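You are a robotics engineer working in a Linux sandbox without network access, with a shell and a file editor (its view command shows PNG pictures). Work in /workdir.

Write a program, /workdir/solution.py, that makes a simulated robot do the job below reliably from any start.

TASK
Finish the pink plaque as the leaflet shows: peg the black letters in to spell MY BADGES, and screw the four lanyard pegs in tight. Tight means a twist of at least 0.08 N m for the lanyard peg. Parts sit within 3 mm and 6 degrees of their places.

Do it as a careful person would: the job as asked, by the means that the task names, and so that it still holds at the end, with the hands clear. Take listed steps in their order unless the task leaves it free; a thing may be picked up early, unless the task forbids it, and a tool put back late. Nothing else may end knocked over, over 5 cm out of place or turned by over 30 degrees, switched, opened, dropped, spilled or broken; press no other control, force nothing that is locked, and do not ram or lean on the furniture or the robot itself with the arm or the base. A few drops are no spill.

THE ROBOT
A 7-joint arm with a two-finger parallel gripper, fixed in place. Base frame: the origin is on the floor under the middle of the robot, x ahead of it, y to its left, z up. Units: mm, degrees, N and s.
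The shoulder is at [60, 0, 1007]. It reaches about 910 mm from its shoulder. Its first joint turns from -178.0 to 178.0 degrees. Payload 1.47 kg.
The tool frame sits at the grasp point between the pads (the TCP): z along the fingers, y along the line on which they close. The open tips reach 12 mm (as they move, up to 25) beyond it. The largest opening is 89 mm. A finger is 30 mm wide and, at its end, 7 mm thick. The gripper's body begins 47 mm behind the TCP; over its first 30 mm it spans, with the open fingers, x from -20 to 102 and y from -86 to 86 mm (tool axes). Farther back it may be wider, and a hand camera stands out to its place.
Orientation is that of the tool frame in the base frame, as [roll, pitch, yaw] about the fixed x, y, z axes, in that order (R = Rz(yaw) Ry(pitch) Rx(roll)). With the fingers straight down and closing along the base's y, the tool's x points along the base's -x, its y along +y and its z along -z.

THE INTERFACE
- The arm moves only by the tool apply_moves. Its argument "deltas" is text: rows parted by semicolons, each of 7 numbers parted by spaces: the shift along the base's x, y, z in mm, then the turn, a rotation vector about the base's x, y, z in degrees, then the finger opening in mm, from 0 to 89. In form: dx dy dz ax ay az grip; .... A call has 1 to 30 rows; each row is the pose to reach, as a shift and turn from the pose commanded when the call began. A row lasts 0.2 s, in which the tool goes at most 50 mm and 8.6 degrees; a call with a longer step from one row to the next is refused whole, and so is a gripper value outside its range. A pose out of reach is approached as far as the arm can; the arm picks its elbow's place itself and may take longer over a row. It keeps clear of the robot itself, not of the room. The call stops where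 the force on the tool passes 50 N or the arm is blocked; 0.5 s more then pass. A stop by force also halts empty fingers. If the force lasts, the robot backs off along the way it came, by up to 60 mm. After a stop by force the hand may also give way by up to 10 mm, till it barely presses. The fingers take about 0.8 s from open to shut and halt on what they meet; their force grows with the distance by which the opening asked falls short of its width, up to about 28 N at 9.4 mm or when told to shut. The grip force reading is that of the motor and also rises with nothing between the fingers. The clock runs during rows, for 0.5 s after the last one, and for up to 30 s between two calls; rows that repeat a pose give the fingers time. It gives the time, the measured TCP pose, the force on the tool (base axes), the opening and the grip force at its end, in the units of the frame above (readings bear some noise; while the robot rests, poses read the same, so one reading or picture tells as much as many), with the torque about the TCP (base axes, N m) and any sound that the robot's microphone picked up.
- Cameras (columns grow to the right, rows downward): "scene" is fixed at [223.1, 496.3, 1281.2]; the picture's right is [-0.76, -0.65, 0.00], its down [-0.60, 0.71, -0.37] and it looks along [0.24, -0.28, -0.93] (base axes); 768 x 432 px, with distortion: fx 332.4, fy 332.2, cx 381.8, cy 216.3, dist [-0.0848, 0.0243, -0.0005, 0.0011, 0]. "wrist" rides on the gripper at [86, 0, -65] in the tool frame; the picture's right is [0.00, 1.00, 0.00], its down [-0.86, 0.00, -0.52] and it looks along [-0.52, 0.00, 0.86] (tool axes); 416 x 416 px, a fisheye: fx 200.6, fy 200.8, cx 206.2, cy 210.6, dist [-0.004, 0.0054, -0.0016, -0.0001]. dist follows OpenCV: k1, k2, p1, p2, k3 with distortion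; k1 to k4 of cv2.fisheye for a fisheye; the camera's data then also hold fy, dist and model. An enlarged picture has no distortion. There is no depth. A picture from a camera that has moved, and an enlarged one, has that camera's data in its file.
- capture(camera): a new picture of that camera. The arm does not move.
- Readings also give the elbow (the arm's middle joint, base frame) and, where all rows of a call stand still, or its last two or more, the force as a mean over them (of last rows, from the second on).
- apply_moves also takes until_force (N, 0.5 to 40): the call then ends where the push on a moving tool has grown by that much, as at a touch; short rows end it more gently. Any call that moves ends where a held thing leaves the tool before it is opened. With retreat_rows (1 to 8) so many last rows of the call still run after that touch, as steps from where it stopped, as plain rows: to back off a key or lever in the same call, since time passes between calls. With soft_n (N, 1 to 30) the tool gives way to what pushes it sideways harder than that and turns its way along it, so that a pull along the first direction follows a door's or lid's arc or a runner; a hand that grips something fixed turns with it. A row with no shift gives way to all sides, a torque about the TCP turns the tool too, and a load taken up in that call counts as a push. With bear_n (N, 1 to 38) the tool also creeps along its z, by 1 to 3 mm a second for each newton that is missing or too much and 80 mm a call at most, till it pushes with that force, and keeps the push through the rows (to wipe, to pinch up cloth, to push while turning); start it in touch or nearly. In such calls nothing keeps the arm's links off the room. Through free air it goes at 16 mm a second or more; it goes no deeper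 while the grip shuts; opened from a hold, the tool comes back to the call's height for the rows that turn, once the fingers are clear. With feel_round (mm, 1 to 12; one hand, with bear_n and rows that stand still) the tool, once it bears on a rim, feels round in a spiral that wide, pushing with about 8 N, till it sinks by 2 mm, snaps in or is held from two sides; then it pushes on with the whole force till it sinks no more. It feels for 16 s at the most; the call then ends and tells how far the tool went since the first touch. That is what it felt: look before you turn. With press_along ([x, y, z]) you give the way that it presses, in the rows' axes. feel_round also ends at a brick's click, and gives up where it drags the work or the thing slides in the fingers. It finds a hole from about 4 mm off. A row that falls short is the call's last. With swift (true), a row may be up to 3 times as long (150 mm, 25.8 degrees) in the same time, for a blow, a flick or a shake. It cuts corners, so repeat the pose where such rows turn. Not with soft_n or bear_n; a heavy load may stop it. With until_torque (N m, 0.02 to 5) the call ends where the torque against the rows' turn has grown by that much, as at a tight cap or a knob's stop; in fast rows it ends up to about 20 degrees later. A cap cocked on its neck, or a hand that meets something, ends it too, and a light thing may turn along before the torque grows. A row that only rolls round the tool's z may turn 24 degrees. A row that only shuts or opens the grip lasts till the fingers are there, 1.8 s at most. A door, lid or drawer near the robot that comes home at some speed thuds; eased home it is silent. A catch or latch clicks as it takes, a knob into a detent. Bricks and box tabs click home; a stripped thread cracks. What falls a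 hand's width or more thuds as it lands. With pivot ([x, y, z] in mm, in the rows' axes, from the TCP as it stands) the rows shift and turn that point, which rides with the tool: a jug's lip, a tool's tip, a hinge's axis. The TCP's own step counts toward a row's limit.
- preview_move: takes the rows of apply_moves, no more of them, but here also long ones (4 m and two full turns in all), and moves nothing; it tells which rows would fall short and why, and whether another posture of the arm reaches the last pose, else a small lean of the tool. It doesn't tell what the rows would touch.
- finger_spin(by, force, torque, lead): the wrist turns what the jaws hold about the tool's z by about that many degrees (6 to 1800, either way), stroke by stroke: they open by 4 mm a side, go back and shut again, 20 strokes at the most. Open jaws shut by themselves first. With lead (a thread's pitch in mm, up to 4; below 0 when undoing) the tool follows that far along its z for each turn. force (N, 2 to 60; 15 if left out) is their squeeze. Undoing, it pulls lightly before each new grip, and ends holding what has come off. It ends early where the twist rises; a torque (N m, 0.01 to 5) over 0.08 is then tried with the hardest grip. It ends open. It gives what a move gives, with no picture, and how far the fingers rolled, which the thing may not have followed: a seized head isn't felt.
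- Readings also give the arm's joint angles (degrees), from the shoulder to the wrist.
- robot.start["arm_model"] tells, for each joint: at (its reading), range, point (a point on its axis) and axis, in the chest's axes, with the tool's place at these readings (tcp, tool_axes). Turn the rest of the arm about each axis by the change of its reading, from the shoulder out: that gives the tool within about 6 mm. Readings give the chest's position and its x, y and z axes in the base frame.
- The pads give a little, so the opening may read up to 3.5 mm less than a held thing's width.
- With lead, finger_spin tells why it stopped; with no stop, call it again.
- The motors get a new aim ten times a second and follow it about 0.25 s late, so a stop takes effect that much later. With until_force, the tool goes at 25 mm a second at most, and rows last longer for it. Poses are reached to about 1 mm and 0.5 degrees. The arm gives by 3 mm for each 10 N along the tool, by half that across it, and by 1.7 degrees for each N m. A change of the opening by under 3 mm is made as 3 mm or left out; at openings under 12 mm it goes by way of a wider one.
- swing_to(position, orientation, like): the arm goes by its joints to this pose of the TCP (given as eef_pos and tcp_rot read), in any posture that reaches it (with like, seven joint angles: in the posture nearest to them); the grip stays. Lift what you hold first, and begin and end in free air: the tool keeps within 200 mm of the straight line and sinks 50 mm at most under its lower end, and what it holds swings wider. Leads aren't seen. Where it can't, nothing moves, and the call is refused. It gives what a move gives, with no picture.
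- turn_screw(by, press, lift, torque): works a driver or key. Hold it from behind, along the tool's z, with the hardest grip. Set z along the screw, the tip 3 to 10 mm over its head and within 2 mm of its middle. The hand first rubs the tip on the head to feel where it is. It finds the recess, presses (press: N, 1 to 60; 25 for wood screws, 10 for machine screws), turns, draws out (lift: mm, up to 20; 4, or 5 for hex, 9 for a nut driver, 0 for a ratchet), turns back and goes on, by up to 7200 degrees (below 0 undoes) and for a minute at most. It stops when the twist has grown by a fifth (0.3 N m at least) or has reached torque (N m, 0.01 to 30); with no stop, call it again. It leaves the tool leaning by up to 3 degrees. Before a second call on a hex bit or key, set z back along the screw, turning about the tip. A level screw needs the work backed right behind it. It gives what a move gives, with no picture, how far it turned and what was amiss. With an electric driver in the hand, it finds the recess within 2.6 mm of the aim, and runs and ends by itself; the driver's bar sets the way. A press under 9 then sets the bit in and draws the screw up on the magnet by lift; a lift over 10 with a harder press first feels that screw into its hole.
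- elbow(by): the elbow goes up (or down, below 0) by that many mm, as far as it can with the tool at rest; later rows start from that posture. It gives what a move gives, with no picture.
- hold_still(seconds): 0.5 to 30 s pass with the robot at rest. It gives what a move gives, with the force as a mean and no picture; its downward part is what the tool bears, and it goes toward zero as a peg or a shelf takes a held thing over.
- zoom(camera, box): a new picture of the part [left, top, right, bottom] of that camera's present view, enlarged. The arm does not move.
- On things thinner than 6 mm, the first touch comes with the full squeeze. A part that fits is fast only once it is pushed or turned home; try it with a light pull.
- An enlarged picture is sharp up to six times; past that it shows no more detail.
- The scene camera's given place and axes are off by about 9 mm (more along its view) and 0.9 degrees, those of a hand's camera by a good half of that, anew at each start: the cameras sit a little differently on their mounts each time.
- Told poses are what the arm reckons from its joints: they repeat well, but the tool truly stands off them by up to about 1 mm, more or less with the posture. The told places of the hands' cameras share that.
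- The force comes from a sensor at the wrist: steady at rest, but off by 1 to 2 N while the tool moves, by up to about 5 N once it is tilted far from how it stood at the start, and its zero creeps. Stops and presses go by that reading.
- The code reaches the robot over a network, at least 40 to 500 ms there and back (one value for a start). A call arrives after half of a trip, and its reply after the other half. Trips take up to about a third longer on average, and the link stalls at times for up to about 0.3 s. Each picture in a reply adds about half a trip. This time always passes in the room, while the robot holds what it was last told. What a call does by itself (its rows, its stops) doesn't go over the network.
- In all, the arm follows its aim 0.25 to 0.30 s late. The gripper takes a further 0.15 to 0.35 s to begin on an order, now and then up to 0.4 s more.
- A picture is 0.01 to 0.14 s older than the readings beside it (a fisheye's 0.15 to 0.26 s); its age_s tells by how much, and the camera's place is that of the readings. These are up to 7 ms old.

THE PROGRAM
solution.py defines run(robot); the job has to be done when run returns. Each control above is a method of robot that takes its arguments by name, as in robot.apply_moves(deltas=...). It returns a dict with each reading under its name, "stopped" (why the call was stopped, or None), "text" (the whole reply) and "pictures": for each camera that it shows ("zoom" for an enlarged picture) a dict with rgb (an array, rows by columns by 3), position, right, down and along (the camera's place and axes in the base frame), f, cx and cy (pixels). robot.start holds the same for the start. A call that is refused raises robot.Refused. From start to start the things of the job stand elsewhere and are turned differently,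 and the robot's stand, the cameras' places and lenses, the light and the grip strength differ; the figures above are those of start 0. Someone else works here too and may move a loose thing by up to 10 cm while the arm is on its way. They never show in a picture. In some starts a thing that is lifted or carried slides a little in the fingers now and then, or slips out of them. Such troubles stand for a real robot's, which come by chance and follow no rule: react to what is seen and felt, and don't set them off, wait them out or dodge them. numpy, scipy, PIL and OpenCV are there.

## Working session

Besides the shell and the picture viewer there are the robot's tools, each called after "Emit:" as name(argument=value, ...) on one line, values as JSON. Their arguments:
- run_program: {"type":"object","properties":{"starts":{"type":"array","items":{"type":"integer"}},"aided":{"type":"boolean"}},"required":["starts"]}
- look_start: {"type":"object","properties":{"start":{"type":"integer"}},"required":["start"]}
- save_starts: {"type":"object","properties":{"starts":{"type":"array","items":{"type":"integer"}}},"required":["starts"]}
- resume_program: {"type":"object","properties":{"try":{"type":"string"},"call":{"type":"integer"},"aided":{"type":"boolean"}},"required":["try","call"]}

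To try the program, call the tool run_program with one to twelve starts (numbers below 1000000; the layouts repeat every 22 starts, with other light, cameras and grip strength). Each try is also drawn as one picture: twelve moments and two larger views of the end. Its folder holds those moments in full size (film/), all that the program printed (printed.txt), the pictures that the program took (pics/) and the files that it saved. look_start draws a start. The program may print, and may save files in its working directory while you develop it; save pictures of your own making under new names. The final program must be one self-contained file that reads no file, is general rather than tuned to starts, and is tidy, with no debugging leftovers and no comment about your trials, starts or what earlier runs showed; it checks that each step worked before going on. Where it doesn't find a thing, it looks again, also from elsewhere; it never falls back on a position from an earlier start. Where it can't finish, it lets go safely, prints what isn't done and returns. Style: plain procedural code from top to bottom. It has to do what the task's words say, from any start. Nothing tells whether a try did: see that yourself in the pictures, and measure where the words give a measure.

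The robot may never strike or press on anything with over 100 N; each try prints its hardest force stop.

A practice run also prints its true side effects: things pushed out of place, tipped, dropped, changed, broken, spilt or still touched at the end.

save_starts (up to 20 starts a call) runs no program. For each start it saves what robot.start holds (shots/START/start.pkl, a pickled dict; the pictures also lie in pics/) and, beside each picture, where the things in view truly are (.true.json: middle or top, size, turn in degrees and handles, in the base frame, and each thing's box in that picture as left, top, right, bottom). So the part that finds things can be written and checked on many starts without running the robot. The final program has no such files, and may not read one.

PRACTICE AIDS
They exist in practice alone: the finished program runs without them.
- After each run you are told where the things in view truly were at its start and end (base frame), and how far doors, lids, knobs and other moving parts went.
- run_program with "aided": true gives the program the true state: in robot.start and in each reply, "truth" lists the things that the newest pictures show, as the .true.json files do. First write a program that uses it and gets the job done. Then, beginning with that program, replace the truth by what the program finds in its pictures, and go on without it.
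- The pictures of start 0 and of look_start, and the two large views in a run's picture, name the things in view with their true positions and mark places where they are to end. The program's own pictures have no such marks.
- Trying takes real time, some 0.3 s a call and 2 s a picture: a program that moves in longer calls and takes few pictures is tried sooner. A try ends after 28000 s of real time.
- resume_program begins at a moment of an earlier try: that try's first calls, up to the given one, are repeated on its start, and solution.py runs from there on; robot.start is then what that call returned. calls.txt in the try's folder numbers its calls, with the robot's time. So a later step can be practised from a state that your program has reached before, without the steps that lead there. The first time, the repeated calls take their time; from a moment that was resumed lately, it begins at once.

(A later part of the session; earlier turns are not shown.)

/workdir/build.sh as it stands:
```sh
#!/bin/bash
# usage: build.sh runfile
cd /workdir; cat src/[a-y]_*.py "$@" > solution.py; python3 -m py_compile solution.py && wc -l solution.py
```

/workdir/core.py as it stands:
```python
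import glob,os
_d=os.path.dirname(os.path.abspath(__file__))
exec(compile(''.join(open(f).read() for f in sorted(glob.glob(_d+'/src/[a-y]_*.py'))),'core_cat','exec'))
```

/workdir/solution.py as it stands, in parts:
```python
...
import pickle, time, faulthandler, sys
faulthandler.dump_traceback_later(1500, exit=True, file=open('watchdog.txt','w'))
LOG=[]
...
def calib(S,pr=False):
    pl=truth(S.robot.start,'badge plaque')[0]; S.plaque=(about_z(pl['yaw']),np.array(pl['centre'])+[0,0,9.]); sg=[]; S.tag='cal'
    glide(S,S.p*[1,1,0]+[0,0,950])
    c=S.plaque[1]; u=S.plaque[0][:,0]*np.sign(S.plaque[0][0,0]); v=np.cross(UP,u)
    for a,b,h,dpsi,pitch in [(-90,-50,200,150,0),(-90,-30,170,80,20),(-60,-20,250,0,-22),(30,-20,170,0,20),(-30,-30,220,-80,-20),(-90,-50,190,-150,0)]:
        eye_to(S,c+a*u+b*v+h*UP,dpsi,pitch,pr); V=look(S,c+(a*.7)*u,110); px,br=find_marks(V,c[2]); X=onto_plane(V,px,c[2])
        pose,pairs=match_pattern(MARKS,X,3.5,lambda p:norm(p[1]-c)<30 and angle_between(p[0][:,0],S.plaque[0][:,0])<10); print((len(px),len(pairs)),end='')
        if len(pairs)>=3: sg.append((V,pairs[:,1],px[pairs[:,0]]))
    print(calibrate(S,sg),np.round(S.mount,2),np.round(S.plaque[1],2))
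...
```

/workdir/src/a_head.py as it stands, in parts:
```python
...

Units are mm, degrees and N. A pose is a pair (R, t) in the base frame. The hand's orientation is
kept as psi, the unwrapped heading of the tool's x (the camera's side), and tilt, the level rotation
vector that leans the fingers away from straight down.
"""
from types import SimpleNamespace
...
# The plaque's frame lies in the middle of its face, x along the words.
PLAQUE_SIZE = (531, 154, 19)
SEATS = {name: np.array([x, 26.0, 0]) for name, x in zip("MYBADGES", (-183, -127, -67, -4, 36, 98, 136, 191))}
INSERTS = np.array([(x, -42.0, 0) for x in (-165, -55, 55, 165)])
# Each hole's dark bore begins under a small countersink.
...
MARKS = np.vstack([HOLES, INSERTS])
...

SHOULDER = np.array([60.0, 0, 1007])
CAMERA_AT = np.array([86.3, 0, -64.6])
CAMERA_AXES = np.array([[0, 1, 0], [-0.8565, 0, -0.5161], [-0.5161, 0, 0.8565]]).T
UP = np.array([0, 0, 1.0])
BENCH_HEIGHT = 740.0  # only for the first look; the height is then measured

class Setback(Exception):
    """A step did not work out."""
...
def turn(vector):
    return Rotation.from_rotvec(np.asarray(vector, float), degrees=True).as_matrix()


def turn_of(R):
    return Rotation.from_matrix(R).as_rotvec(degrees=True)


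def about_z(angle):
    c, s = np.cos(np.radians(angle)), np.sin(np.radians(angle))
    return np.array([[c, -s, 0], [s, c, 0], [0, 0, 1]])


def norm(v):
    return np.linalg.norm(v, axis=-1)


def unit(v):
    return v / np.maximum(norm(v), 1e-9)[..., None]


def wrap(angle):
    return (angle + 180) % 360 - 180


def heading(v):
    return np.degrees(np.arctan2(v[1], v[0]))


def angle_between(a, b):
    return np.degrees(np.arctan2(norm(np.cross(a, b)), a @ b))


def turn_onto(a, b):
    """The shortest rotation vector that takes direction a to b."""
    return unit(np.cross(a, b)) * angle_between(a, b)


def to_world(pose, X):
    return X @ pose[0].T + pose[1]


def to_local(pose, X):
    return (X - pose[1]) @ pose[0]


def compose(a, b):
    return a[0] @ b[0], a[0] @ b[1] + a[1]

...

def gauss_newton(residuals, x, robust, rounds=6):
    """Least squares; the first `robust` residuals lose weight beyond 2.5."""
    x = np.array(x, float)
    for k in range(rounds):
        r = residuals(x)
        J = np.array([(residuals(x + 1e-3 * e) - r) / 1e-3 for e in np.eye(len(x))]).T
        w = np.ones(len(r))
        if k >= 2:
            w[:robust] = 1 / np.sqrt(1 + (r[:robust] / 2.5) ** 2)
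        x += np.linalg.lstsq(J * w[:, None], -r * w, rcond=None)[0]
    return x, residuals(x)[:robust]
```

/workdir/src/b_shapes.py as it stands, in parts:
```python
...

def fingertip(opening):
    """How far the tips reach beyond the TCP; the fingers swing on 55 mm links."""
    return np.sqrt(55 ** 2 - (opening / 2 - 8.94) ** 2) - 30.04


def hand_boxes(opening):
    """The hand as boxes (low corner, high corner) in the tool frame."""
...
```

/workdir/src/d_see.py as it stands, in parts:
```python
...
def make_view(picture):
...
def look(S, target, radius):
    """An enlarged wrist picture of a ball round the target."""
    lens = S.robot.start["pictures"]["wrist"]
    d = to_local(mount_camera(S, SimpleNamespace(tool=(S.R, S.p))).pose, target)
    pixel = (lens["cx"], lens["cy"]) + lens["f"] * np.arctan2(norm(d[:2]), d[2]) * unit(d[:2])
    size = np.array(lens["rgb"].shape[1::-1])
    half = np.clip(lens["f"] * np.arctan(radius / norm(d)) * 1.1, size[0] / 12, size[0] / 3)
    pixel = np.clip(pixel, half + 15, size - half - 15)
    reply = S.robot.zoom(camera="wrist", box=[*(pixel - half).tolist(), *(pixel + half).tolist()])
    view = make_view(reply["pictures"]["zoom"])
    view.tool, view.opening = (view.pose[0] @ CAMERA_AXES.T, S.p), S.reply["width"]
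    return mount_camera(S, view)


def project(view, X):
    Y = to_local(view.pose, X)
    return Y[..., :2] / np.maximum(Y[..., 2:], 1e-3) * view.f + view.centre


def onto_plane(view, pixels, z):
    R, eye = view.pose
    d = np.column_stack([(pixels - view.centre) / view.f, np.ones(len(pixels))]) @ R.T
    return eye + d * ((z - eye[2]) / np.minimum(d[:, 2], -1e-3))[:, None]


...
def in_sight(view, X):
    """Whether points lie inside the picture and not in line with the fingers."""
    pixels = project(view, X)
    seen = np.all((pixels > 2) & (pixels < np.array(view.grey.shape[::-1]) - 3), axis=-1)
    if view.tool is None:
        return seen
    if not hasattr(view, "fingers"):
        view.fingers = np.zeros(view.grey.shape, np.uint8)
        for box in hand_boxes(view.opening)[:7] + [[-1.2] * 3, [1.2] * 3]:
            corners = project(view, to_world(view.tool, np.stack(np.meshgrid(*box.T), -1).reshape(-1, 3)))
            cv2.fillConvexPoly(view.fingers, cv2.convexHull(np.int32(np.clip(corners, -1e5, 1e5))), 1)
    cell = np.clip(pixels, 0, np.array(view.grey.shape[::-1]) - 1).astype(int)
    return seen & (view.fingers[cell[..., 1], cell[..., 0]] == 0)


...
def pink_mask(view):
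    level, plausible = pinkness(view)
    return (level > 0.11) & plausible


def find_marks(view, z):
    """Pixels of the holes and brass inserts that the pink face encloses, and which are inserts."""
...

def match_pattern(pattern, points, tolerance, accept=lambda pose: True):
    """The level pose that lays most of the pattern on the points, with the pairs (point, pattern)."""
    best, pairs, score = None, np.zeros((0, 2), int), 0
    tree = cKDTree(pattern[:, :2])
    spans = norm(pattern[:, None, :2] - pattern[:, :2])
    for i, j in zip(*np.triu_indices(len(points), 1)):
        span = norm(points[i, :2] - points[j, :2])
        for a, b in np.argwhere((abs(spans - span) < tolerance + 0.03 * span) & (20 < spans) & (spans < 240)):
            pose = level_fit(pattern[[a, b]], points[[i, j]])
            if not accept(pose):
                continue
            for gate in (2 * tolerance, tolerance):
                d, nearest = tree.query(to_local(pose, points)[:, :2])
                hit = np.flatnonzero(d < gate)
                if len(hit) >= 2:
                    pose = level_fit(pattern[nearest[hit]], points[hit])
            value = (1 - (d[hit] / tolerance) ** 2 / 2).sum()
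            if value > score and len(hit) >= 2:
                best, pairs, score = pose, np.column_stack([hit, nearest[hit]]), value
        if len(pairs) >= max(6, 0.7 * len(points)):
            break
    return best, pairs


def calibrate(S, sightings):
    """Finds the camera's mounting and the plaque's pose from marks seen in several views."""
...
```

```bash
cd /workdir; mkdir -p old; cp -r src old/src1; git init -q . 2>/dev/null; mv src/d_see.py src/e_see.py; rm src/c_arm.py
python3 - <<'EOF'
s=open('src/a_head.py').read()
s=s.replace('''Units are mm, degrees and N. A pose is a pair (R, t) in the base frame. The hand's orientation is
kept as psi, the unwrapped heading of the tool's x (the camera's side), and tilt, the level rotation
vector that leans the fingers away from straight down.
''','''Units are mm, degrees and N. A pose is a pair (R, t), in the base frame unless said otherwise; most
functions also take stacks of poses. S holds the robot, its last readings and what has been seen.
''')
s=s.replace('''SHOULDER = np.array([60.0, 0, 1007])
''','''SHOULDER = np.array([60.0, 0, 1007])
UPPER_ARM, FOREARM, WRIST_OFFSET, HAND_LENGTH = 297.7, 351.2, 76.0, 247.0
''')
s=s.replace('''UP = np.array([0, 0, 1.0])
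''','''UP, LEVEL, STILL = np.array([0, 0, 1.0]), np.array([1, 1, 0.0]), np.zeros(3)
''')
a=s.index('def about_z'); b=s.index('def gauss_newton')
s=s[:a]+'''def about_z(angle):
    return turn(np.multiply.outer(angle, UP))


def dot(a, b):
    return (a * b).sum(-1)


def norm(v):
    return np.linalg.norm(v, axis=-1)


def unit(v):
    return v / np.maximum(norm(v), 1e-9)[..., None]


def wrap(angle):
    return (angle + 180) % 360 - 180


def heading(v):
    return np.degrees(np.arctan2(v[..., 1], v[..., 0]))


def angle_between(a, b):
    return np.degrees(np.arctan2(norm(np.cross(a, b)), dot(a, b)))


def angle_about(axis, a, b):
    return np.degrees(np.arctan2(dot(np.cross(a, b), axis), dot(a, b)))


def turn_onto(a, b):
    """The shortest rotation vector that takes direction a to b."""
    return unit(np.cross(a, b)) * angle_between(a, b)[..., None]


def to_world(pose, X):
    return X @ pose[0].T + pose[1]


def to_local(pose, X):
    return (X - pose[1]) @ pose[0]


def compose(a, b):
    return a[0] @ b[0], (a[0] @ b[1][..., None])[..., 0] + a[1]


def invert(pose):
    return pose[0].T, -pose[0].T @ pose[1]


def shifted(pose, by):
    return pose[0], pose[1] + by


def combinations(*choices):
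    """One flat array for each list of choices, together running through all their combinations."""
    return [grid.ravel() for grid in np.meshgrid(*(np.array(c, float) for c in choices), indexing="ij")]


'''+s[b:]
s=s.replace('''PLAQUE_SIZE = (531, 154, 19)
''','''PLAQUE_SIZE = (531, 154, 19)
PLAQUE_END = np.array([(238, 77), (240, 56), (258, 34), (266, 10), (266, -10), (258, -34), (240, -56), (238, -77)])
''')
open('src/a_head.py','w').write(s)

s=open('src/b_shapes.py').read()
a=s.index('def fingertip')
s=s[:a].rstrip()+'\n\n\n'
open('src/b_shapes.py','w').write(s)
EOF
cat > src/c_room.py <<'EOF'
# ---------------------------------------------------------------- room for the hand

# Boxes (low corner, high corner): a finger's are measured from the middle of its pad's end.
FINGER = np.array([((-15, 0, -20), (15, 7, 0)), ((-15, 0, -40), (15, 14, -20)), ((-17, 0, -75), (17, 30, -40))], float)
BODY = np.array([((-20, -86, -80), (20, 86, -47)), ((20, -22, -115), (104, 22, -47)),
                 ((-42, -62, -170), (42, 62, -77)), ((-50, -50, -290), (50, 50, -170))], float)
CHART_CORNER, CHART_CELLS = np.array([-400, -600]), 1600


def box_skin(box, step):
    X = np.column_stack(combinations(*(np.linspace(a, b, int(np.ceil((b - a) / step)) + 1) for a, b in box.T)))
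    return X[((X == box[0]) | (X == box[1])).any(1)]


TIP_SKIN = box_skin(FINGER[0], 3.5)
FINGER_SKIN = np.vstack([box_skin(FINGER[1], 7), box_skin(FINGER[2], 10)])
BODY_SKIN = np.vstack([box_skin(box, 18) for box in BODY])


def fingertip(opening):
    """How far the tips reach beyond the TCP; the fingers swing on 55 mm links."""
    return np.sqrt(55 ** 2 - (opening / 2 - 8.94) ** 2) - 30.04


def on_fingers(X, opening):
    """Points given for one finger, on both fingers and in the tool frame."""
    one = X + np.stack([0 * opening, opening / 2, fingertip(opening)], -1)[..., None, :]
    return np.concatenate([one, one * [1, -1, 1]], -2)


def chart_cells(X):
    cell = np.clip(np.rint(X[..., :2] - CHART_CORNER).astype(int), 0, CHART_CELLS - 1)
    return cell[..., 1], cell[..., 0]


def disc(radius):
    return cv2.getStructuringElement(cv2.MORPH_ELLIPSE, (2 * radius + 1, 2 * radius + 1))


def rectangle(size):
    return np.array([(1, 1), (1, -1), (-1, -1), (-1, 1)]) * size[:2] / 2


def behind_plaque(S, X):
    """How far points lie within the zone behind the plaque in which the leaflet stands."""
    Y = to_local(S.bench, X)
    return np.minimum(Y[..., 1] - 85, 3 * (300 - abs(Y[..., 0])))


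def chart(S, without=None):
    """Maps of the heights on the bench in 1 mm cells, with things widened by three margins."""
    heights = np.full((CHART_CELLS, CHART_CELLS), S.table, np.float32)
    slabs = list(S.racks.values()) + [(S.plaque, np.vstack([PLAQUE_END, -PLAQUE_END]))] * (S.plaque is not None)
    for pose, corners in slabs:
        cells = chart_cells(corners @ pose[0][:, :2].T + pose[1])
        cv2.fillPoly(heights, [np.column_stack(cells[::-1]).astype(np.int32)], float(pose[1][2]))
    for X in [to_world(part.pose, part.shape.cloud) for part in S.parts if part is not without] + S.clutter:
        np.maximum.at(heights, chart_cells(X), X[:, 2])
    if S.bench is not None:
        x, y = np.meshgrid(*(np.arange(0, CHART_CELLS, 4) + 1.5 + c for c in CHART_CORNER))
        leaflet = S.table + np.clip(2 * behind_plaque(S, np.stack([x, y, 0 * x], -1)), 0, 280)
        heights = np.maximum(heights, cv2.resize(np.float32(leaflet), heights.shape))
    tight = cv2.dilate(heights, disc(2))
    easy = cv2.dilate(tight, disc(4))
    return SimpleNamespace(tight=tight, easy=easy, wide=cv2.dilate(cv2.dilate(easy, disc(4)), disc(5)))


def headroom(heights, tool, X):
    """The least height above the map of the points X, which ride with the tool."""
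    W = X @ tool[0].swapaxes(-1, -2) + tool[1][..., None, :]
    return (W[..., 2] - heights[chart_cells(W)]).min(-1)


def hand_room(room, tool, opening):
    """What is to spare, in mm of height, under the hand at work among the things."""
    return np.minimum.reduce([headroom(room.tight, tool, on_fingers(TIP_SKIN, opening)) - 1.2,
                              headroom(room.easy, tool, on_fingers(FINGER_SKIN, opening)) - 3,
                              headroom(room.wide, tool, BODY_SKIN) - 7])


def travel_room(S, room, tool):
    """What is to spare under the hand and its load on the way; unseen parts are allowed for."""
    X = [BODY_SKIN, on_fingers(np.vstack([TIP_SKIN[::3], FINGER_SKIN[::2]]), np.float64(S.width))]
    if S.load is not None:
        X.append(to_world(S.in_hand, S.load.shape.cloud[::3]))
    return headroom(np.maximum(room.wide, S.table + 34), tool, np.vstack(X)) - (12 if S.load else 22)


EOF
cat > src/d_arm.py <<'EOF'
# ---------------------------------------------------------------- moving the arm


def posture(p, z):
    """The arm with its elbow straight up, for the TCP at p and the fingers along z.

    Returns the first six joint angles, the tool's x with the last joint at 0, and the strain:
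    0 for an easy pose and over 1 for one that is out of reach or awkward."""
    flange = p - HAND_LENGTH * z - SHOULDER
    x = forearm = unit(unit(flange * LEVEL) - 0.6 * UP)
    for _ in range(10):
        x, before = unit(forearm - dot(forearm, z)[..., None] * z), x
        wrist = flange - WRIST_OFFSET * x
        out, span, line = unit(wrist * LEVEL), np.clip(norm(wrist), 100, 648.8), angle_between(UP, wrist)
        upper = line - np.degrees(np.arccos((UPPER_ARM ** 2 + span ** 2 - FOREARM ** 2) / (2 * UPPER_ARM * span)))
        lower = line + np.degrees(np.arccos((FOREARM ** 2 + span ** 2 - UPPER_ARM ** 2) / (2 * FOREARM * span)))
        slope = np.radians(lower + 12.75)[..., None]
        forearm = out * np.sin(slope) + UP * np.cos(slope)
    roll = angle_about(forearm, np.cross(UP, out), np.cross(forearm, z))
    bend = angle_between(forearm, z)
    q = np.stack([heading(out), upper - 10.16, 0 * upper, lower - upper + 22.91, roll, bend], -1)
    strain = np.maximum.reduce([(span - 612) / 28, (300 - span) / 60, (200 - norm(wrist * LEVEL)) / 70, (38 - bend) / 16,
                                (bend - 95) / 25, (abs(roll) - 85) / 30, 50 * norm(x - before), 0 * span])
    return q, x, strain


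def hand_axes(p, z, spin):
    """The tool's orientation with the last joint at spin."""
    x = posture(p, z)[1]
    x = x * np.cos(np.radians(spin))[..., None] + np.cross(z, x) * np.sin(np.radians(spin))[..., None]
    return np.stack([x, np.cross(z, x), z], -1)


def joints_for(tool):
    """The seven joint angles and the strain for a tool pose."""
    R, p = tool
    q, x, strain = posture(p, R[..., 2])
    spin = angle_about(R[..., 2], x, R[..., 0])
    return np.concatenate([q, spin[..., None]], -1), np.maximum(strain, (abs(spin) - 145) / 18)


def outward(p):
    return unit((p - SHOULDER) * LEVEL)


def note(S, reply):
    S.reply, S.width, S.force = reply, float(reply["width"]), np.array(reply["ft_force"], float)
    S.p = np.array(reply["eef_pos"], float)
    S.R = Rotation.from_euler("xyz", reply["tcp_rot"], degrees=True).as_matrix()
    if S.load is not None and S.width < S.load_width - 6:
        S.load.pose, S.load = compose((S.R, S.p), S.in_hand), None
        raise Setback("it slipped out of the fingers")
    return reply


def send(S, rows, **options):
    """Runs rows of (shift, turn) with the present grip."""
    text = ";".join(" ".join(f"{v:.3f}" for v in (*shift, *spin, S.grip)) for shift, spin in rows)
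    return note(S, S.robot.apply_moves(deltas=text, **options))


def rest(S, rows=2):
    return send(S, rows * [(STILL, STILL)])


def set_grip(S, opening):
    S.grip = float(np.clip(opening, 0, 89))
    return rest(S, 4)


def glide(S, p, R=None, step=25.0, settle=2, **options):
    """A short straight move; tells whether it ran to its end."""
    shift, spin = p - S.p, STILL if R is None else turn_of(R @ S.R.T)
    n = int(np.clip(np.ceil(max(norm(shift) / step, norm(spin) / 6)), 1, 30 - settle))
    rows = [(shift * min(k / n, 1), spin * min(k / n, 1)) for k in range(1, n + settle + 1)]
    return not send(S, rows, **options)["stopped"]


def swing(S, p, z, spin):
    """A move by the joints, to p or to as near it as the arm gets."""
    places = p - np.arange(0, 200, 8)[:, None] * outward(p)
    q, _, strain = posture(places, z + 0 * places)
    k = np.argmax(strain < 1.15) if strain.min() < 1.15 else 0
    angles = Rotation.from_matrix(hand_axes(places[k], z, spin)).as_euler("xyz", degrees=True)
    note(S, S.robot.swing_to(position=places[k].tolist(), orientation=angles.tolist(), like=[*q[k].tolist(), spin]))
    if norm(S.p - places[k]) > 15:
        raise Setback("the arm was stopped on its way")


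def present_spin(S):
    """The last joint's angle once the elbow is straight up."""
    reading = S.reply["joint angles"][6]
    return np.clip(reading + wrap(joints_for((S.R, S.p))[0][6] - reading), -165, 165)


def travel(S, tool, room):
    """Goes to a tool pose along a line that is raised just enough to clear the things."""
    R, p = tool
    tilts, spins = turn_onto(-UP, np.array([S.R[:, 2], R[:, 2]])), (present_spin(S), joints_for(tool)[0][6])
    legs = int(np.ceil(max(norm((p - S.p) * LEVEL) / 140, norm(tilts[1] - tilts[0]) / 18, 1)))
    s = np.linspace(0, 1, 12 * legs + 1)
    places, spin = S.p + s[:, None] * (p - S.p), spins[0] + s * (spins[1] - spins[0])
    z = turn(tilts[0] + s[:, None] * (tilts[1] - tilts[0])) @ -UP
    safe = places[:, 2] - travel_room(S, room, (hand_axes(places, z, spin), places))
    places[:, 2] = np.maximum(places[:, 2], safe.max())
    if places[0, 2] > S.p[2] + 4:
        glide(S, places[0], settle=0)
    for k in range(12, len(s), 12):
        swing(S, places[k], z[k], float(spin[k]))
    if not glide(S, p, R, **({"until_force": 8} if S.p[2] > p[2] + 8 else {})):
        raise Setback("the hand met something on its way down")


def aim(S, room, target, eye, spins=range(-150, 151, 15), pitch=0.0):
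    """Brings the camera to eye, or as near as the arm gets, with the target well in view."""
    back, lean, spin = combinations(range(0, 301, 20), (0, 12, 24, 36), spins)
    eyes = eye - back[:, None] * outward(eye)
    z = outward(eye) * np.sin(np.radians(lean))[:, None] - UP * np.cos(np.radians(lean))[:, None]
    p = eyes
    for _ in range(3):
        R = hand_axes(p, z, spin) @ turn([0, pitch, 0])
        p = eyes - R @ CAMERA_AT
    d = ((target - eyes)[:, None] @ R)[:, 0]
    along, across = np.degrees(np.arctan2(-d[:, 0], d[:, 2])), np.degrees(np.arcsin(unit(d)[:, 1]))
    cost = (back / 10 + lean / 8 + abs(spin - present_spin(S)) / 80
            + np.maximum(abs(along - 10) - 10, 0) / 2 + np.maximum(abs(across) - 20, 0) / 2)
    good = np.flatnonzero(joints_for((R, p))[1] < 0.9)
    good = good[travel_room(S, room, (R[good], p[good])) > 0]
    if not len(good):
        raise Setback("there is no place to look from")
    k = good[cost[good].argmin()]
    travel(S, (R[k], p[k]), room)


EOF
python3 - <<'EOF'
s=open('/workdir/src/e_see.py').read()
s=s.replace('''        for box in hand_boxes(view.opening)[:7] + [[-1.2] * 3, [1.2] * 3]:
            corners = project(view, to_world(view.tool, np.stack(np.meshgrid(*box.T), -1).reshape(-1, 3)))
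''','''        corners = [np.column_stack(combinations(*box.T + [-1.2, 1.2])) for box in [*FINGER, BODY[0]]]
        for box in [*on_fingers(np.vstack(corners[:3]), np.float64(view.opening)).reshape(6, 8, 3), corners[3]]:
            corners = project(view, to_world(view.tool, box))
''')
s=s.replace('S.p), S.reply["width"]','S.p), S.width')
open('/workdir/src/e_see.py','w').write(s)
EOF
cat > /tmp/h.py <<'EOF'
import sys; sys.path.insert(0,'/workdir')
from core import *
import pickle,json,time
for k in (2,3,16):
    L=pickle.load(open(f'runs/006_start{k}/log.pkl','rb'))
    for e in L[::8]:
        q,s=joints_for((e['R'],e['p'])); print(np.round(e['q']),np.round(q),round(float(s),2))
print(len(TIP_SKIN),len(FINGER_SKIN),len(BODY_SKIN))
S=SimpleNamespace(table=740.,racks={},plaque=(about_z(-45),np.array([587,401,759.])),parts=[],clutter=[]); S.bench=S.plaque
t=time.time(); r=chart(S); print(time.time()-t)
EOF
timeout 100 python3 /tmp/h.py
```

```text
[ 171.  -38. -117.  100.  -37.   66.  -75.] [ 42.  21.   0. 102.   0.  57. -99.] 0.0
[ 137.   -5. -100.  120.   -7.   45.    5.] [ 36.   1.   0. 120.   0.  45.  -0.] 0.0
[ 175.  -47. -120.   89.  -42.   70.  176.] [ 39.  30.   0.  91.  -0.  59. 151.] 0.34
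[154. -74. -62. 133. -60.  98.  26.] [ 62. -19.  -0. 139.  -0.  60. -25.] 0.0
[131. -84. -67. 146. -67.  97.  54.] [ 45. -22.  -0. 153.  -0.  49.   0.] 0.33
[134. -66. -90. 122. -69.  78.   4.] [ 29.  11.   0. 128.   0.  41. -42.] 0.0
[ 125.  -19. -110.  133.  -26.   44.  150.] [ 14.   6.   0. 134.  -0.  40. 131.] 0.0
[  85.   13.   -0.  126.    0.   41. -132.] [  84.   13.    0.  126.   -0.   41. -132.] 0.0
[-27.   1.  41. 143.  -1.  37.  42.] [ 15.   1.   0. 143.   0.  37.  41.] 0.07
[ 38.  33.  -1.  83.   0.  64. -98.] [ 38.  33.   0.  83.  -0.  64. -98.] 0.0
[ 51.  14. -20. 104.   7.  48.  -5.] [ 33.  13.   0. 104.   0.  48.  -0.] 0.0
[ 58.  53. -42.  64.  34.  74. 138.] [ 35.  46.   0.  66.   0.  69. 154.] 0.47
[ 67. -10. -13. 130.  -3.  60. -22.] [ 54. -10.   0. 130.  -0.  60. -24.] 0.0
[ 61. -27. -19. 156. -11.  49.   9.] [ 42. -25.  -0. 157.  -0.  49.   0.] 0.68
[ 14.  28.  49. 115. -28.  50. -23.] [ 59.  19.   0. 116.   0.  45. -42.] 0.0
[-55. -28. 128. 118.  30.  48. 111.] [ 77.  18.   0. 119.   0.  43. 131.] 0.0
[-117.  -14.  150.  126.   10.   42. -139.] [  34.   12.    0.  127.    0.   42. -132.] 0.0
[-141.  -29.  141.  111.   24.   49. -148.] [   3.   23.    0.  111.    0.   46. -132.] 0.0
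[  54.   31.   -8.   87.    5.   62. -101.] [ 48.  31.   0.  87.  -0.  62. -98.] 0.0
[ 66.   8. -26. 112.   5.  46.  -3.] [ 42.   7.   0. 112.   0.  46.  -0.] 0.0
[ 77.  48. -48.  78.  36.  70. 135.] [ 45.  37.   0.  80.  -0.  63. 154.] 0.49
[ 84.  -6. -18. 126.  -2.  60. -22.] [ 66.  -6.   0. 126.   0.  60. -24.] 0.0
[ 78. -12. -27. 143.  -7.  48.   5.] [ 51. -11.  -0. 143.   0.  48.  -0.] 0.0
[  8.  25.  13. 108.  -8.  48. -37.] [ 20.  24.   0. 108.   0.  48. -42.] 0.0
[-18.  37.  70. 120. -44.  55. -11.] [ 46.  15.   0. 123.  -0.  43. -42.] 0.0
[-137.  -64.  113.   77.   59.   76.  105.] [  3.  42.   0.  81.   0.  58. 132.] 0.0
[-121.  -11.  136.  133.   11.   40. -140.] [  15.    8.    0.  134.   -0.   39. -131.] 0.0
170 146 668
0.1315762996673584
```

```bash
cd /workdir; cat > src/f_find.py <<'EOF'
# ---------------------------------------------------------------- finding the plaque


def pink_slab(view, z):
    """The rough pose of the pink patch that is most like the plaque in size, or None."""
    labels, count = ndimage.label(ndimage.binary_opening(pink_mask(view)))
    best, least = None, 450
    for k in 1 + np.flatnonzero(np.bincount(labels.ravel())[1:] > 300):
        X = onto_plane(view, np.argwhere(labels == k)[:, ::-1], z)
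        middle, sides, angle = cv2.minAreaRect(np.float32(X[:, :2]))
        misfit = abs(max(sides) - PLAQUE_SIZE[0]) + 3 * abs(min(sides) - PLAQUE_SIZE[1])
        if misfit < least and 300 < norm(middle - SHOULDER[:2]) < 900:
            best, least = (about_z(angle + 90 * (sides[1] > sides[0])), np.append(middle, z)), misfit
    return best


def set_bench(S):
    """The bench's frame: x along the plaque and y away from the robot."""
    R, t = S.plaque
    S.bench = R @ about_z(0 if R[:, 1] @ outward(t) > 0 else 180), t - PLAQUE_SIZE[2] * UP
    S.table = S.bench[1][2]


def on_bench(S, along, across, height=0.0):
    return to_world(S.bench, np.array([along, across, height], float))


def find_plaque(S):
    """Finds the plaque from high up, then its marks from nearer."""
    z = BENCH_HEIGHT + PLAQUE_SIZE[2]
    rows, columns = S.robot.start["pictures"]["scene"]["rgb"].shape[:2]
    hint = pink_slab(make_view(S.robot.zoom(camera="scene", box=[0, 0, columns, rows])["pictures"]["zoom"]), z)
    ahead = heading(outward(S.p if hint is None else hint[1]))
    for side in (0, -35, 35, -70, 70):
        out = about_z(ahead + side)[:, 0]
        target = SHOULDER * LEVEL + 570 * out + z * UP
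        S.plaque = S.bench = None
        aim(S, chart(S), target, target - 160 * out + 330 * UP)
        S.plaque = pink_slab(look(S, target, 400), z)
        if S.plaque is None:
            continue
        set_bench(S)
        for along in (0, -90, 90):
            aim(S, chart(S), on_bench(S, along, 0), on_bench(S, along, -60, 250))
            view = look(S, on_bench(S, along, 0), 150)
            pose, pairs = match_pattern(MARKS, onto_plane(view, find_marks(view, z)[0], z), 3.5)
            if len(pairs) >= 7:
                S.plaque = pose
                return set_bench(S)
    raise Setback("the plaque was not found")


def measure_camera(S):
    """Looks at the plaque's marks with the hand turned several ways, to learn how the camera sits."""
    nearest = np.clip(to_local(S.bench, SHOULDER)[0], -80, 80)
    room, sightings = chart(S), []
    for along, across, height, spin, pitch in ((0, -50, 220, -145, 0), (0, -30, 190, -80, 20), (30, -20, 270, 0, -22),
                                               (60, -20, 190, 0, 20), (-20, -30, 240, 80, -20), (0, -50, 210, 145, 0)):
        target = on_bench(S, nearest + along, 0, PLAQUE_SIZE[2])
        aim(S, room, target, on_bench(S, nearest + along, across, height), [spin], pitch)
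        view = look(S, target, 110)
        pixels = find_marks(view, target[2])[0]
        pairs = match_pattern(MARKS, onto_plane(view, pixels, target[2]), 3.5, S.plaque)[1]
        if len(pairs) >= 4:
            sightings.append((view, pairs[:, 1], pixels[pairs[:, 0]]))
    if len(sightings) < 5 or not calibrate(S, sightings):
        S.mount = np.zeros(6)
        raise Setback("the views of the plaque do not agree")
    set_bench(S)


EOF
python3 - <<'EOF'
s=open('/workdir/src/e_see.py').read()
s=s.replace('''def match_pattern(pattern, points, tolerance, accept=lambda pose: True):
    """The level pose that lays most of the pattern on the points, with the pairs (point, pattern)."""''','''def match_pattern(pattern, points, tolerance, near=None, within=(40, 10)):
    """The level pose that lays most of the pattern on the points, with the pairs (point, pattern).

    With near, only poses within so many mm and degrees of that one count."""''')
s=s.replace('''            if not accept(pose):
                continue
''','''            if near is not None and (norm((pose[1] - near[1])[:2]) > within[0]
                                     or angle_between(pose[0][:, 0], near[0][:, 0]) > within[1]):
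                continue
''')
open('/workdir/src/e_see.py','w').write(s)
EOF
cat > exp/common.py <<'EOF'
import pickle, time, faulthandler, sys
faulthandler.dump_traceback_later(1500, exit=True, file=open('watchdog.txt','w'))
LOG=[]; TRUTH={}; T0=time.time()
_look=look
def look(S,target,radius):
    v=_look(S,target,radius); LOG.append(dict(rgb=v.rgb.astype(np.uint8),f=v.f,centre=v.centre,tool=v.tool,opening=v.opening,target=target,tag=getattr(S,'tag',''),mount=S.mount.copy(),plaque=S.plaque)); return v
def begin(robot):
    S=SimpleNamespace(robot=robot,grip=89.,mount=np.zeros(6),table=BENCH_HEIGHT,plaque=None,bench=None,racks={},parts=[],clutter=[],load=None); note(S,robot.start); return S
class Spy:
    def __init__(s,r): s.r=r; s.start=r.start; s.Refused=r.Refused; s.t={}
    def __getattr__(s,n):
        def f(**k):
            t=time.time(); x=getattr(s.r,n)(**k); a=s.t.setdefault(n,[0,0]); a[0]+=1; a[1]+=round(time.time()-t,1)
            if LOG and 'truth' in x and n=='zoom': TRUTH[len(LOG)]=x['truth']
            return x
        return f
def say(S,tag):
    r=S.reply; print(tag,np.round(S.p,1).tolist(),'F',r['ft_force'],'T',r['ft_torque'],'w',r['width'],r['grip_force'],r['stopped'])
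EOF
cat > exp/e4.py <<'EOF'
def run(robot):
  robot=Spy(robot)
  try:
    S=begin(robot); S.tag='find'; find_plaque(S); print(len(LOG),np.round(S.plaque[1]),end=' '); S.tag='cal'; measure_camera(S); print(np.round(S.mount,2),np.round(S.plaque[1],2),round(heading(S.plaque[0][:,0]),1))
    S.tag='survey'; room=chart(S)
    for u,v,ve in [(u,-175,-215) for u in range(-495,496,165)]+[(u,10,-40) for u in (470,310,0,-310,-470)]:
        t=on_bench(S,u,v); aim(S,room,t,on_bench(S,u,ve,240)); look(S,t,150)
    print(round(time.time()-T0),robot.t)
  finally: pickle.dump((LOG,TRUTH),open('log.pkl','wb'))
EOF
./build.sh exp/common.py exp/e4.py
cat > /tmp/h.py <<'EOF'
import sys; sys.path.insert(0,'/workdir')
from core import *
import pickle,json,time
exec(open('exp/common.py').read().replace('faulthandler.dump','#'))
class Fake:
    def __init__(s,st): s.start=st; s.p=np.array(st['eef_pos'],float); s.R=Rotation.from_euler('xyz',st['tcp_rot'],degrees=True).as_matrix(); s.q=st['joint angles']; s.n=0
    def rep(s): s.n+=1; return dict(eef_pos=s.p,tcp_rot=Rotation.from_matrix(s.R).as_euler('xyz',degrees=True),width=89,ft_force=[0,0,0],stopped=None,**{'joint angles':s.q})
    def apply_moves(s,deltas,**k):
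        r=np.array(deltas.split(';')[-1].split(),float); s.p=s.p+r[:3]; s.R=turn(r[3:6])@s.R; return s.rep()
    def swing_to(s,position,orientation,like): s.p=np.array(position); s.R=Rotation.from_euler('xyz',orientation,degrees=True).as_matrix(); s.q=like; return s.rep()
for k in (0,2,3,18,14):
    st=pickle.load(open(f'shots/{k}/start.pkl','rb'))
    pl=[t for t in json.load(open(f'shots/{k}/pics/000_scene.true.json'))['things'] if 'badge plaque' in t['name']][0]
    F=Fake(st); S=begin(F); c=np.array(pl['centre'])+[0,0,9]; out=outward(c); target = SHOULDER * LEVEL + 570 * out + 759 * UP
    def rep(t,e): 
        cam=S.p+S.R@CAMERA_AT; d=(t-cam)@S.R; print('  ',np.round(cam-e),np.round(S.p[2]),np.round(joints_for((S.R,S.p))[0]),round(np.degrees(np.arctan2(-d[0],d[2]))),round(np.degrees(np.arcsin(unit(d)[1]))),F.n)
    t0=time.time(); aim(S, chart(S), target, target - 160 * out + 330 * UP); print(k,time.time()-t0); rep(target,target - 160 * out + 330 * UP)
    S.plaque=(about_z(pl['yaw']),c); set_bench(S); room=chart(S); nearest = np.clip(to_local(S.bench, SHOULDER)[0], -80, 80)
    if k in (3,18):
      for along, across, height, spin, pitch in ((0, -50, 220, -145, 0), (0, -30, 190, -80, 20), (30, -20, 270, 0, -22),(60, -20, 190, 0, 20), (-20, -30, 240, 80, -20), (0, -50, 210, 145, 0)):
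        t=on_bench(S, nearest + along, 0, 19); e=on_bench(S, nearest + along, across, height); aim(S,room,t,e,[spin],pitch); rep(t,e)
      for u,v,ve in [(u,-175,-215) for u in range(-495,496,165)]+[(u,10,-40) for u in (470,310,0,-310,-470)]:
        t=on_bench(S,u,v); e=on_bench(S,u,ve,240); aim(S,room,t,e); rep(t,e)
EOF
timeout 200 python3 /tmp/h.py
```

```text
809 solution.py
0 0.19404149055480957
   [ 0. -0.  0.] 1024.0 [  29.   -2.    0.  110.    0.   72. -135.] 16 21 4
2 0.12428832054138184
   [0. 0. 0.] 1024.0 [  28.   -2.    0.  110.   -0.   72. -135.] 16 21 3
3 0.09824085235595703
   [0. 0. 0.] 1024.0 [  24.   -2.    0.  110.    0.   72. -135.] 16 21 2
   [0. 0. 0.] 895.0 [  34.   44.    0.   65.    0.   71. -145.] 10 10 5
   [0. 0. 0.] 840.0 [  28.   33.    0.   94.   25.   54. -101.] 16 9 8
   [0. 0. 0.] 942.0 [ 37.  15.   0. 103.  -0.  60.   0.] -2 -1 11Traceback (most recent call last):
  File "/tmp/h.py", line 21, in <module>
    t=on_bench(S, nearest + along, 0, 19); e=on_bench(S, nearest + along, across, height); aim(S,room,t,e,[spin],pitch); rep(t,e)
                                                                                           ~~~^^^^^^^^^^^^^^^^^^^^^^^^^
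  File "core_cat", line 481, in aim
core.Setback: there is no place to look from
```

```bash
cd /workdir; python3 - <<'EOF'
s=open('src/d_arm.py').read()
s=s.replace("spins=range(-150, 151, 15), pitch=0.0):","spins=range(-150, 151, 15), leans=(0, 12, 24, 36), pitch=0.0):").replace("(0, 12, 24, 36), spins)","leans, spins)")
open('src/d_arm.py','w').write(s)
s=open('src/f_find.py').read()
a=s.index("    for along, across, height, spin, pitch in"); b=s.index("        view = look(S, target, 110)")
s=s[:a]+'''    for along, across, height, spin, pitch in ((0, -50, 220, -145, 0), (0, -30, 190, -80, 22), (-40, -20, 250, -70, -18),
                                               (40, 0, 200, 0, -15), (-20, -30, 240, 80, 22), (0, -50, 210, 145, 0)):
        target = on_bench(S, nearest + along, 0, PLAQUE_SIZE[2])
        aim(S, room, target, on_bench(S, nearest + along, across, height), [spin], [0], pitch)
'''+s[b:]
open('src/f_find.py','w').write(s)
s=open('/tmp/h.py').read()
s=s.replace("((0, -50, 220, -145, 0), (0, -30, 190, -80, 20), (30, -20, 270, 0, -22),(60, -20, 190, 0, 20), (-20, -30, 240, 80, -20), (0, -50, 210, 145, 0))","((0, -50, 220, -145, 0), (0, -30, 190, -80, 22), (-40, -20, 250, -70, -18),(40, 0, 200, 0, -15), (-20, -30, 240, 80, 22), (0, -50, 210, 145, 0))").replace("[spin],pitch","[spin],[0],pitch")
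open('/tmp/h.py','w').write(s)
EOF
./build.sh exp/common.py exp/e4.py; timeout 200 python3 /tmp/h.py
```

```text
809 solution.py
0 0.15317773818969727
   [ 0. -0.  0.] 1024.0 [  29.   -2.    0.  110.    0.   72. -135.] 16 21 4
2 0.12596774101257324
   [0. 0. 0.] 1024.0 [  28.   -2.    0.  110.   -0.   72. -135.] 16 21 3
3 0.08687353134155273
   [0. 0. 0.] 1024.0 [  24.   -2.    0.  110.    0.   72. -135.] 16 21 2
   [0. 0. 0.] 895.0 [  34.   44.    0.   65.    0.   71. -145.] 10 10 5
   [0. 0. 0.] 838.0 [  27.   34.    0.   94.   27.   54. -103.] 18 9 8
   [-0.  0.  0.] 955.0 [ 41.  29.   0.  79. -16.  80. -60.] -21 4 12
   [ 0.  0. -0.] 900.0 [36. 32.  0. 82. -0. 81.  0.] -15 0 15
   [0. 0. 0.] 888.0 [ 53.  29.   0.  92. -26.  60. 101.] 21 -8 18
   [0. 0. 0.] 885.0 [ 44.  45.   0.  66.  -0.  70. 145.] 12 -8 21
   [0. 0. 0.] 915.0 [ 89.  32.   0.  81.   0.  67. 150.] 3 -9 26
   [0. 0. 0.] 915.0 [ 74.  16.   0. 106.   0.  59. 150.] 5 -8 29
   [0. 0. 0.] 915.0 [ 53.   9.   0. 115.   0.  56. 150.] 8 -6 32
   [ 0. -0.  0.] 915.0 [ 32.  14.   0. 108.  -0.  58. 150.] 9 -3 35
   [ 0. -0.  0.] 915.0 [ 14.  29.   0.  86.  -0.  65. 150.] 9 0 38
   [0. 0. 0.] 915.0 [  4.  50.   0.  52.  -0.  78. 120.] 9 -3 40
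   [0. 0. 0.] 906.0 [-5. 54.  0. 50. -1. 64. 60.] 10 1 42
   [-20.  -0.   0.] 887.0 [ 2. 59.  0. 50. -1. 48. 15.] 13 -6 44
   [0. 0. 0.] 899.0 [10. 39.  0. 77. -0. 52. 15.] 4 -6 47
   [0. 0. 0.] 915.0 [40. 31.  0. 83.  0. 66. 90.] 1 -12 51
   [-0.  0.  0.] 915.0 [ 68.  43.   0.  64.   0.  73. 120.] 2 -12 55
   [0. 0. 0.] 915.0 [ 67.  40.   0.  68.   0.  72. -75.] 1 12 57
18 0.07732295989990234
   [0. 0. 0.] 1024.0 [  40.   -2.    0.  110.    0.   72. -135.] 16 21 4
   [0. 0. 0.] 895.0 [  37.   16.    0.  109.   -0.   55. -145.] 11 9 6
   [-0.  0.  0.] 838.0 [  29.   12.    0.  127.   32.   45. -111.] 19 10 9
   [-0.  0.  0.] 955.0 [ 44.   4.   0. 114. -17.  71. -56.] -20 4 13
   [ 0.  0. -0.] 900.0 [ 39.   6.   0. 119.  -0.  70.   0.] -15 0 16
   [0. 0. 0.] 888.0 [ 60.   6.   0. 125. -28.  52. 107.] 19 -7 19
   [0. 0. 0.] 885.0 [ 49.  17.   0. 109.  -0.  54. 145.] 11 -10 22
   [ 0. -0.  0.] 915.0 [110.  48.   0.  55.   0.  77. 135.] -4 -9 28
   [-0.  0.  0.] 915.0 [100.  19.   0. 101.   0.  60. 150.] 1 -9 31
   [0. 0. 0.] 915.0 [ 85.  -2.   0. 128.   0.  54. 150.] 3 -9 34
   [-0.  0.  0.] 915.0 [ 60. -14.  -0. 141.   0.  53. 150.] 6 -7 37
   [0. 0. 0.] 915.0 [ 30. -11.  -0. 137.  -0.  53. 150.] 9 -3 40
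   [0. 0. 0.] 915.0 [  6.   6.   0. 119.  -0.  55. 150.] 9 1 43
   [0. 0. 0.] 915.0 [ -8.  30.   0.  85.   0.  65. 150.] 9 3 46
   [ 0. -0.  0.] 915.0 [  7.  53.   0.  46.   0.  81. 135.] 12 -2 49
   [ 0. -0.  0.] 915.0 [ 21.  27.   0.  89.  -0.  64. 135.] 11 -5 52
   [0. 0. 0.] 915.0 [ 56.  15.   0. 107.  -0.  58. 135.] 6 -10 56
   [0. 0. 0.] 915.0 [ 86.  40.   0.  68.   0.  72. 135.] 0 -12 60
   [0. 0. 0.] 915.0 [ 84.  41.   0.  67.  -0.  72. -60.] 2 12 62
14 0.07407426834106445
   [0. 0. 0.] 1024.0 [  45.   -2.    0.  110.   -0.   72. -135.] 16 21 2
```

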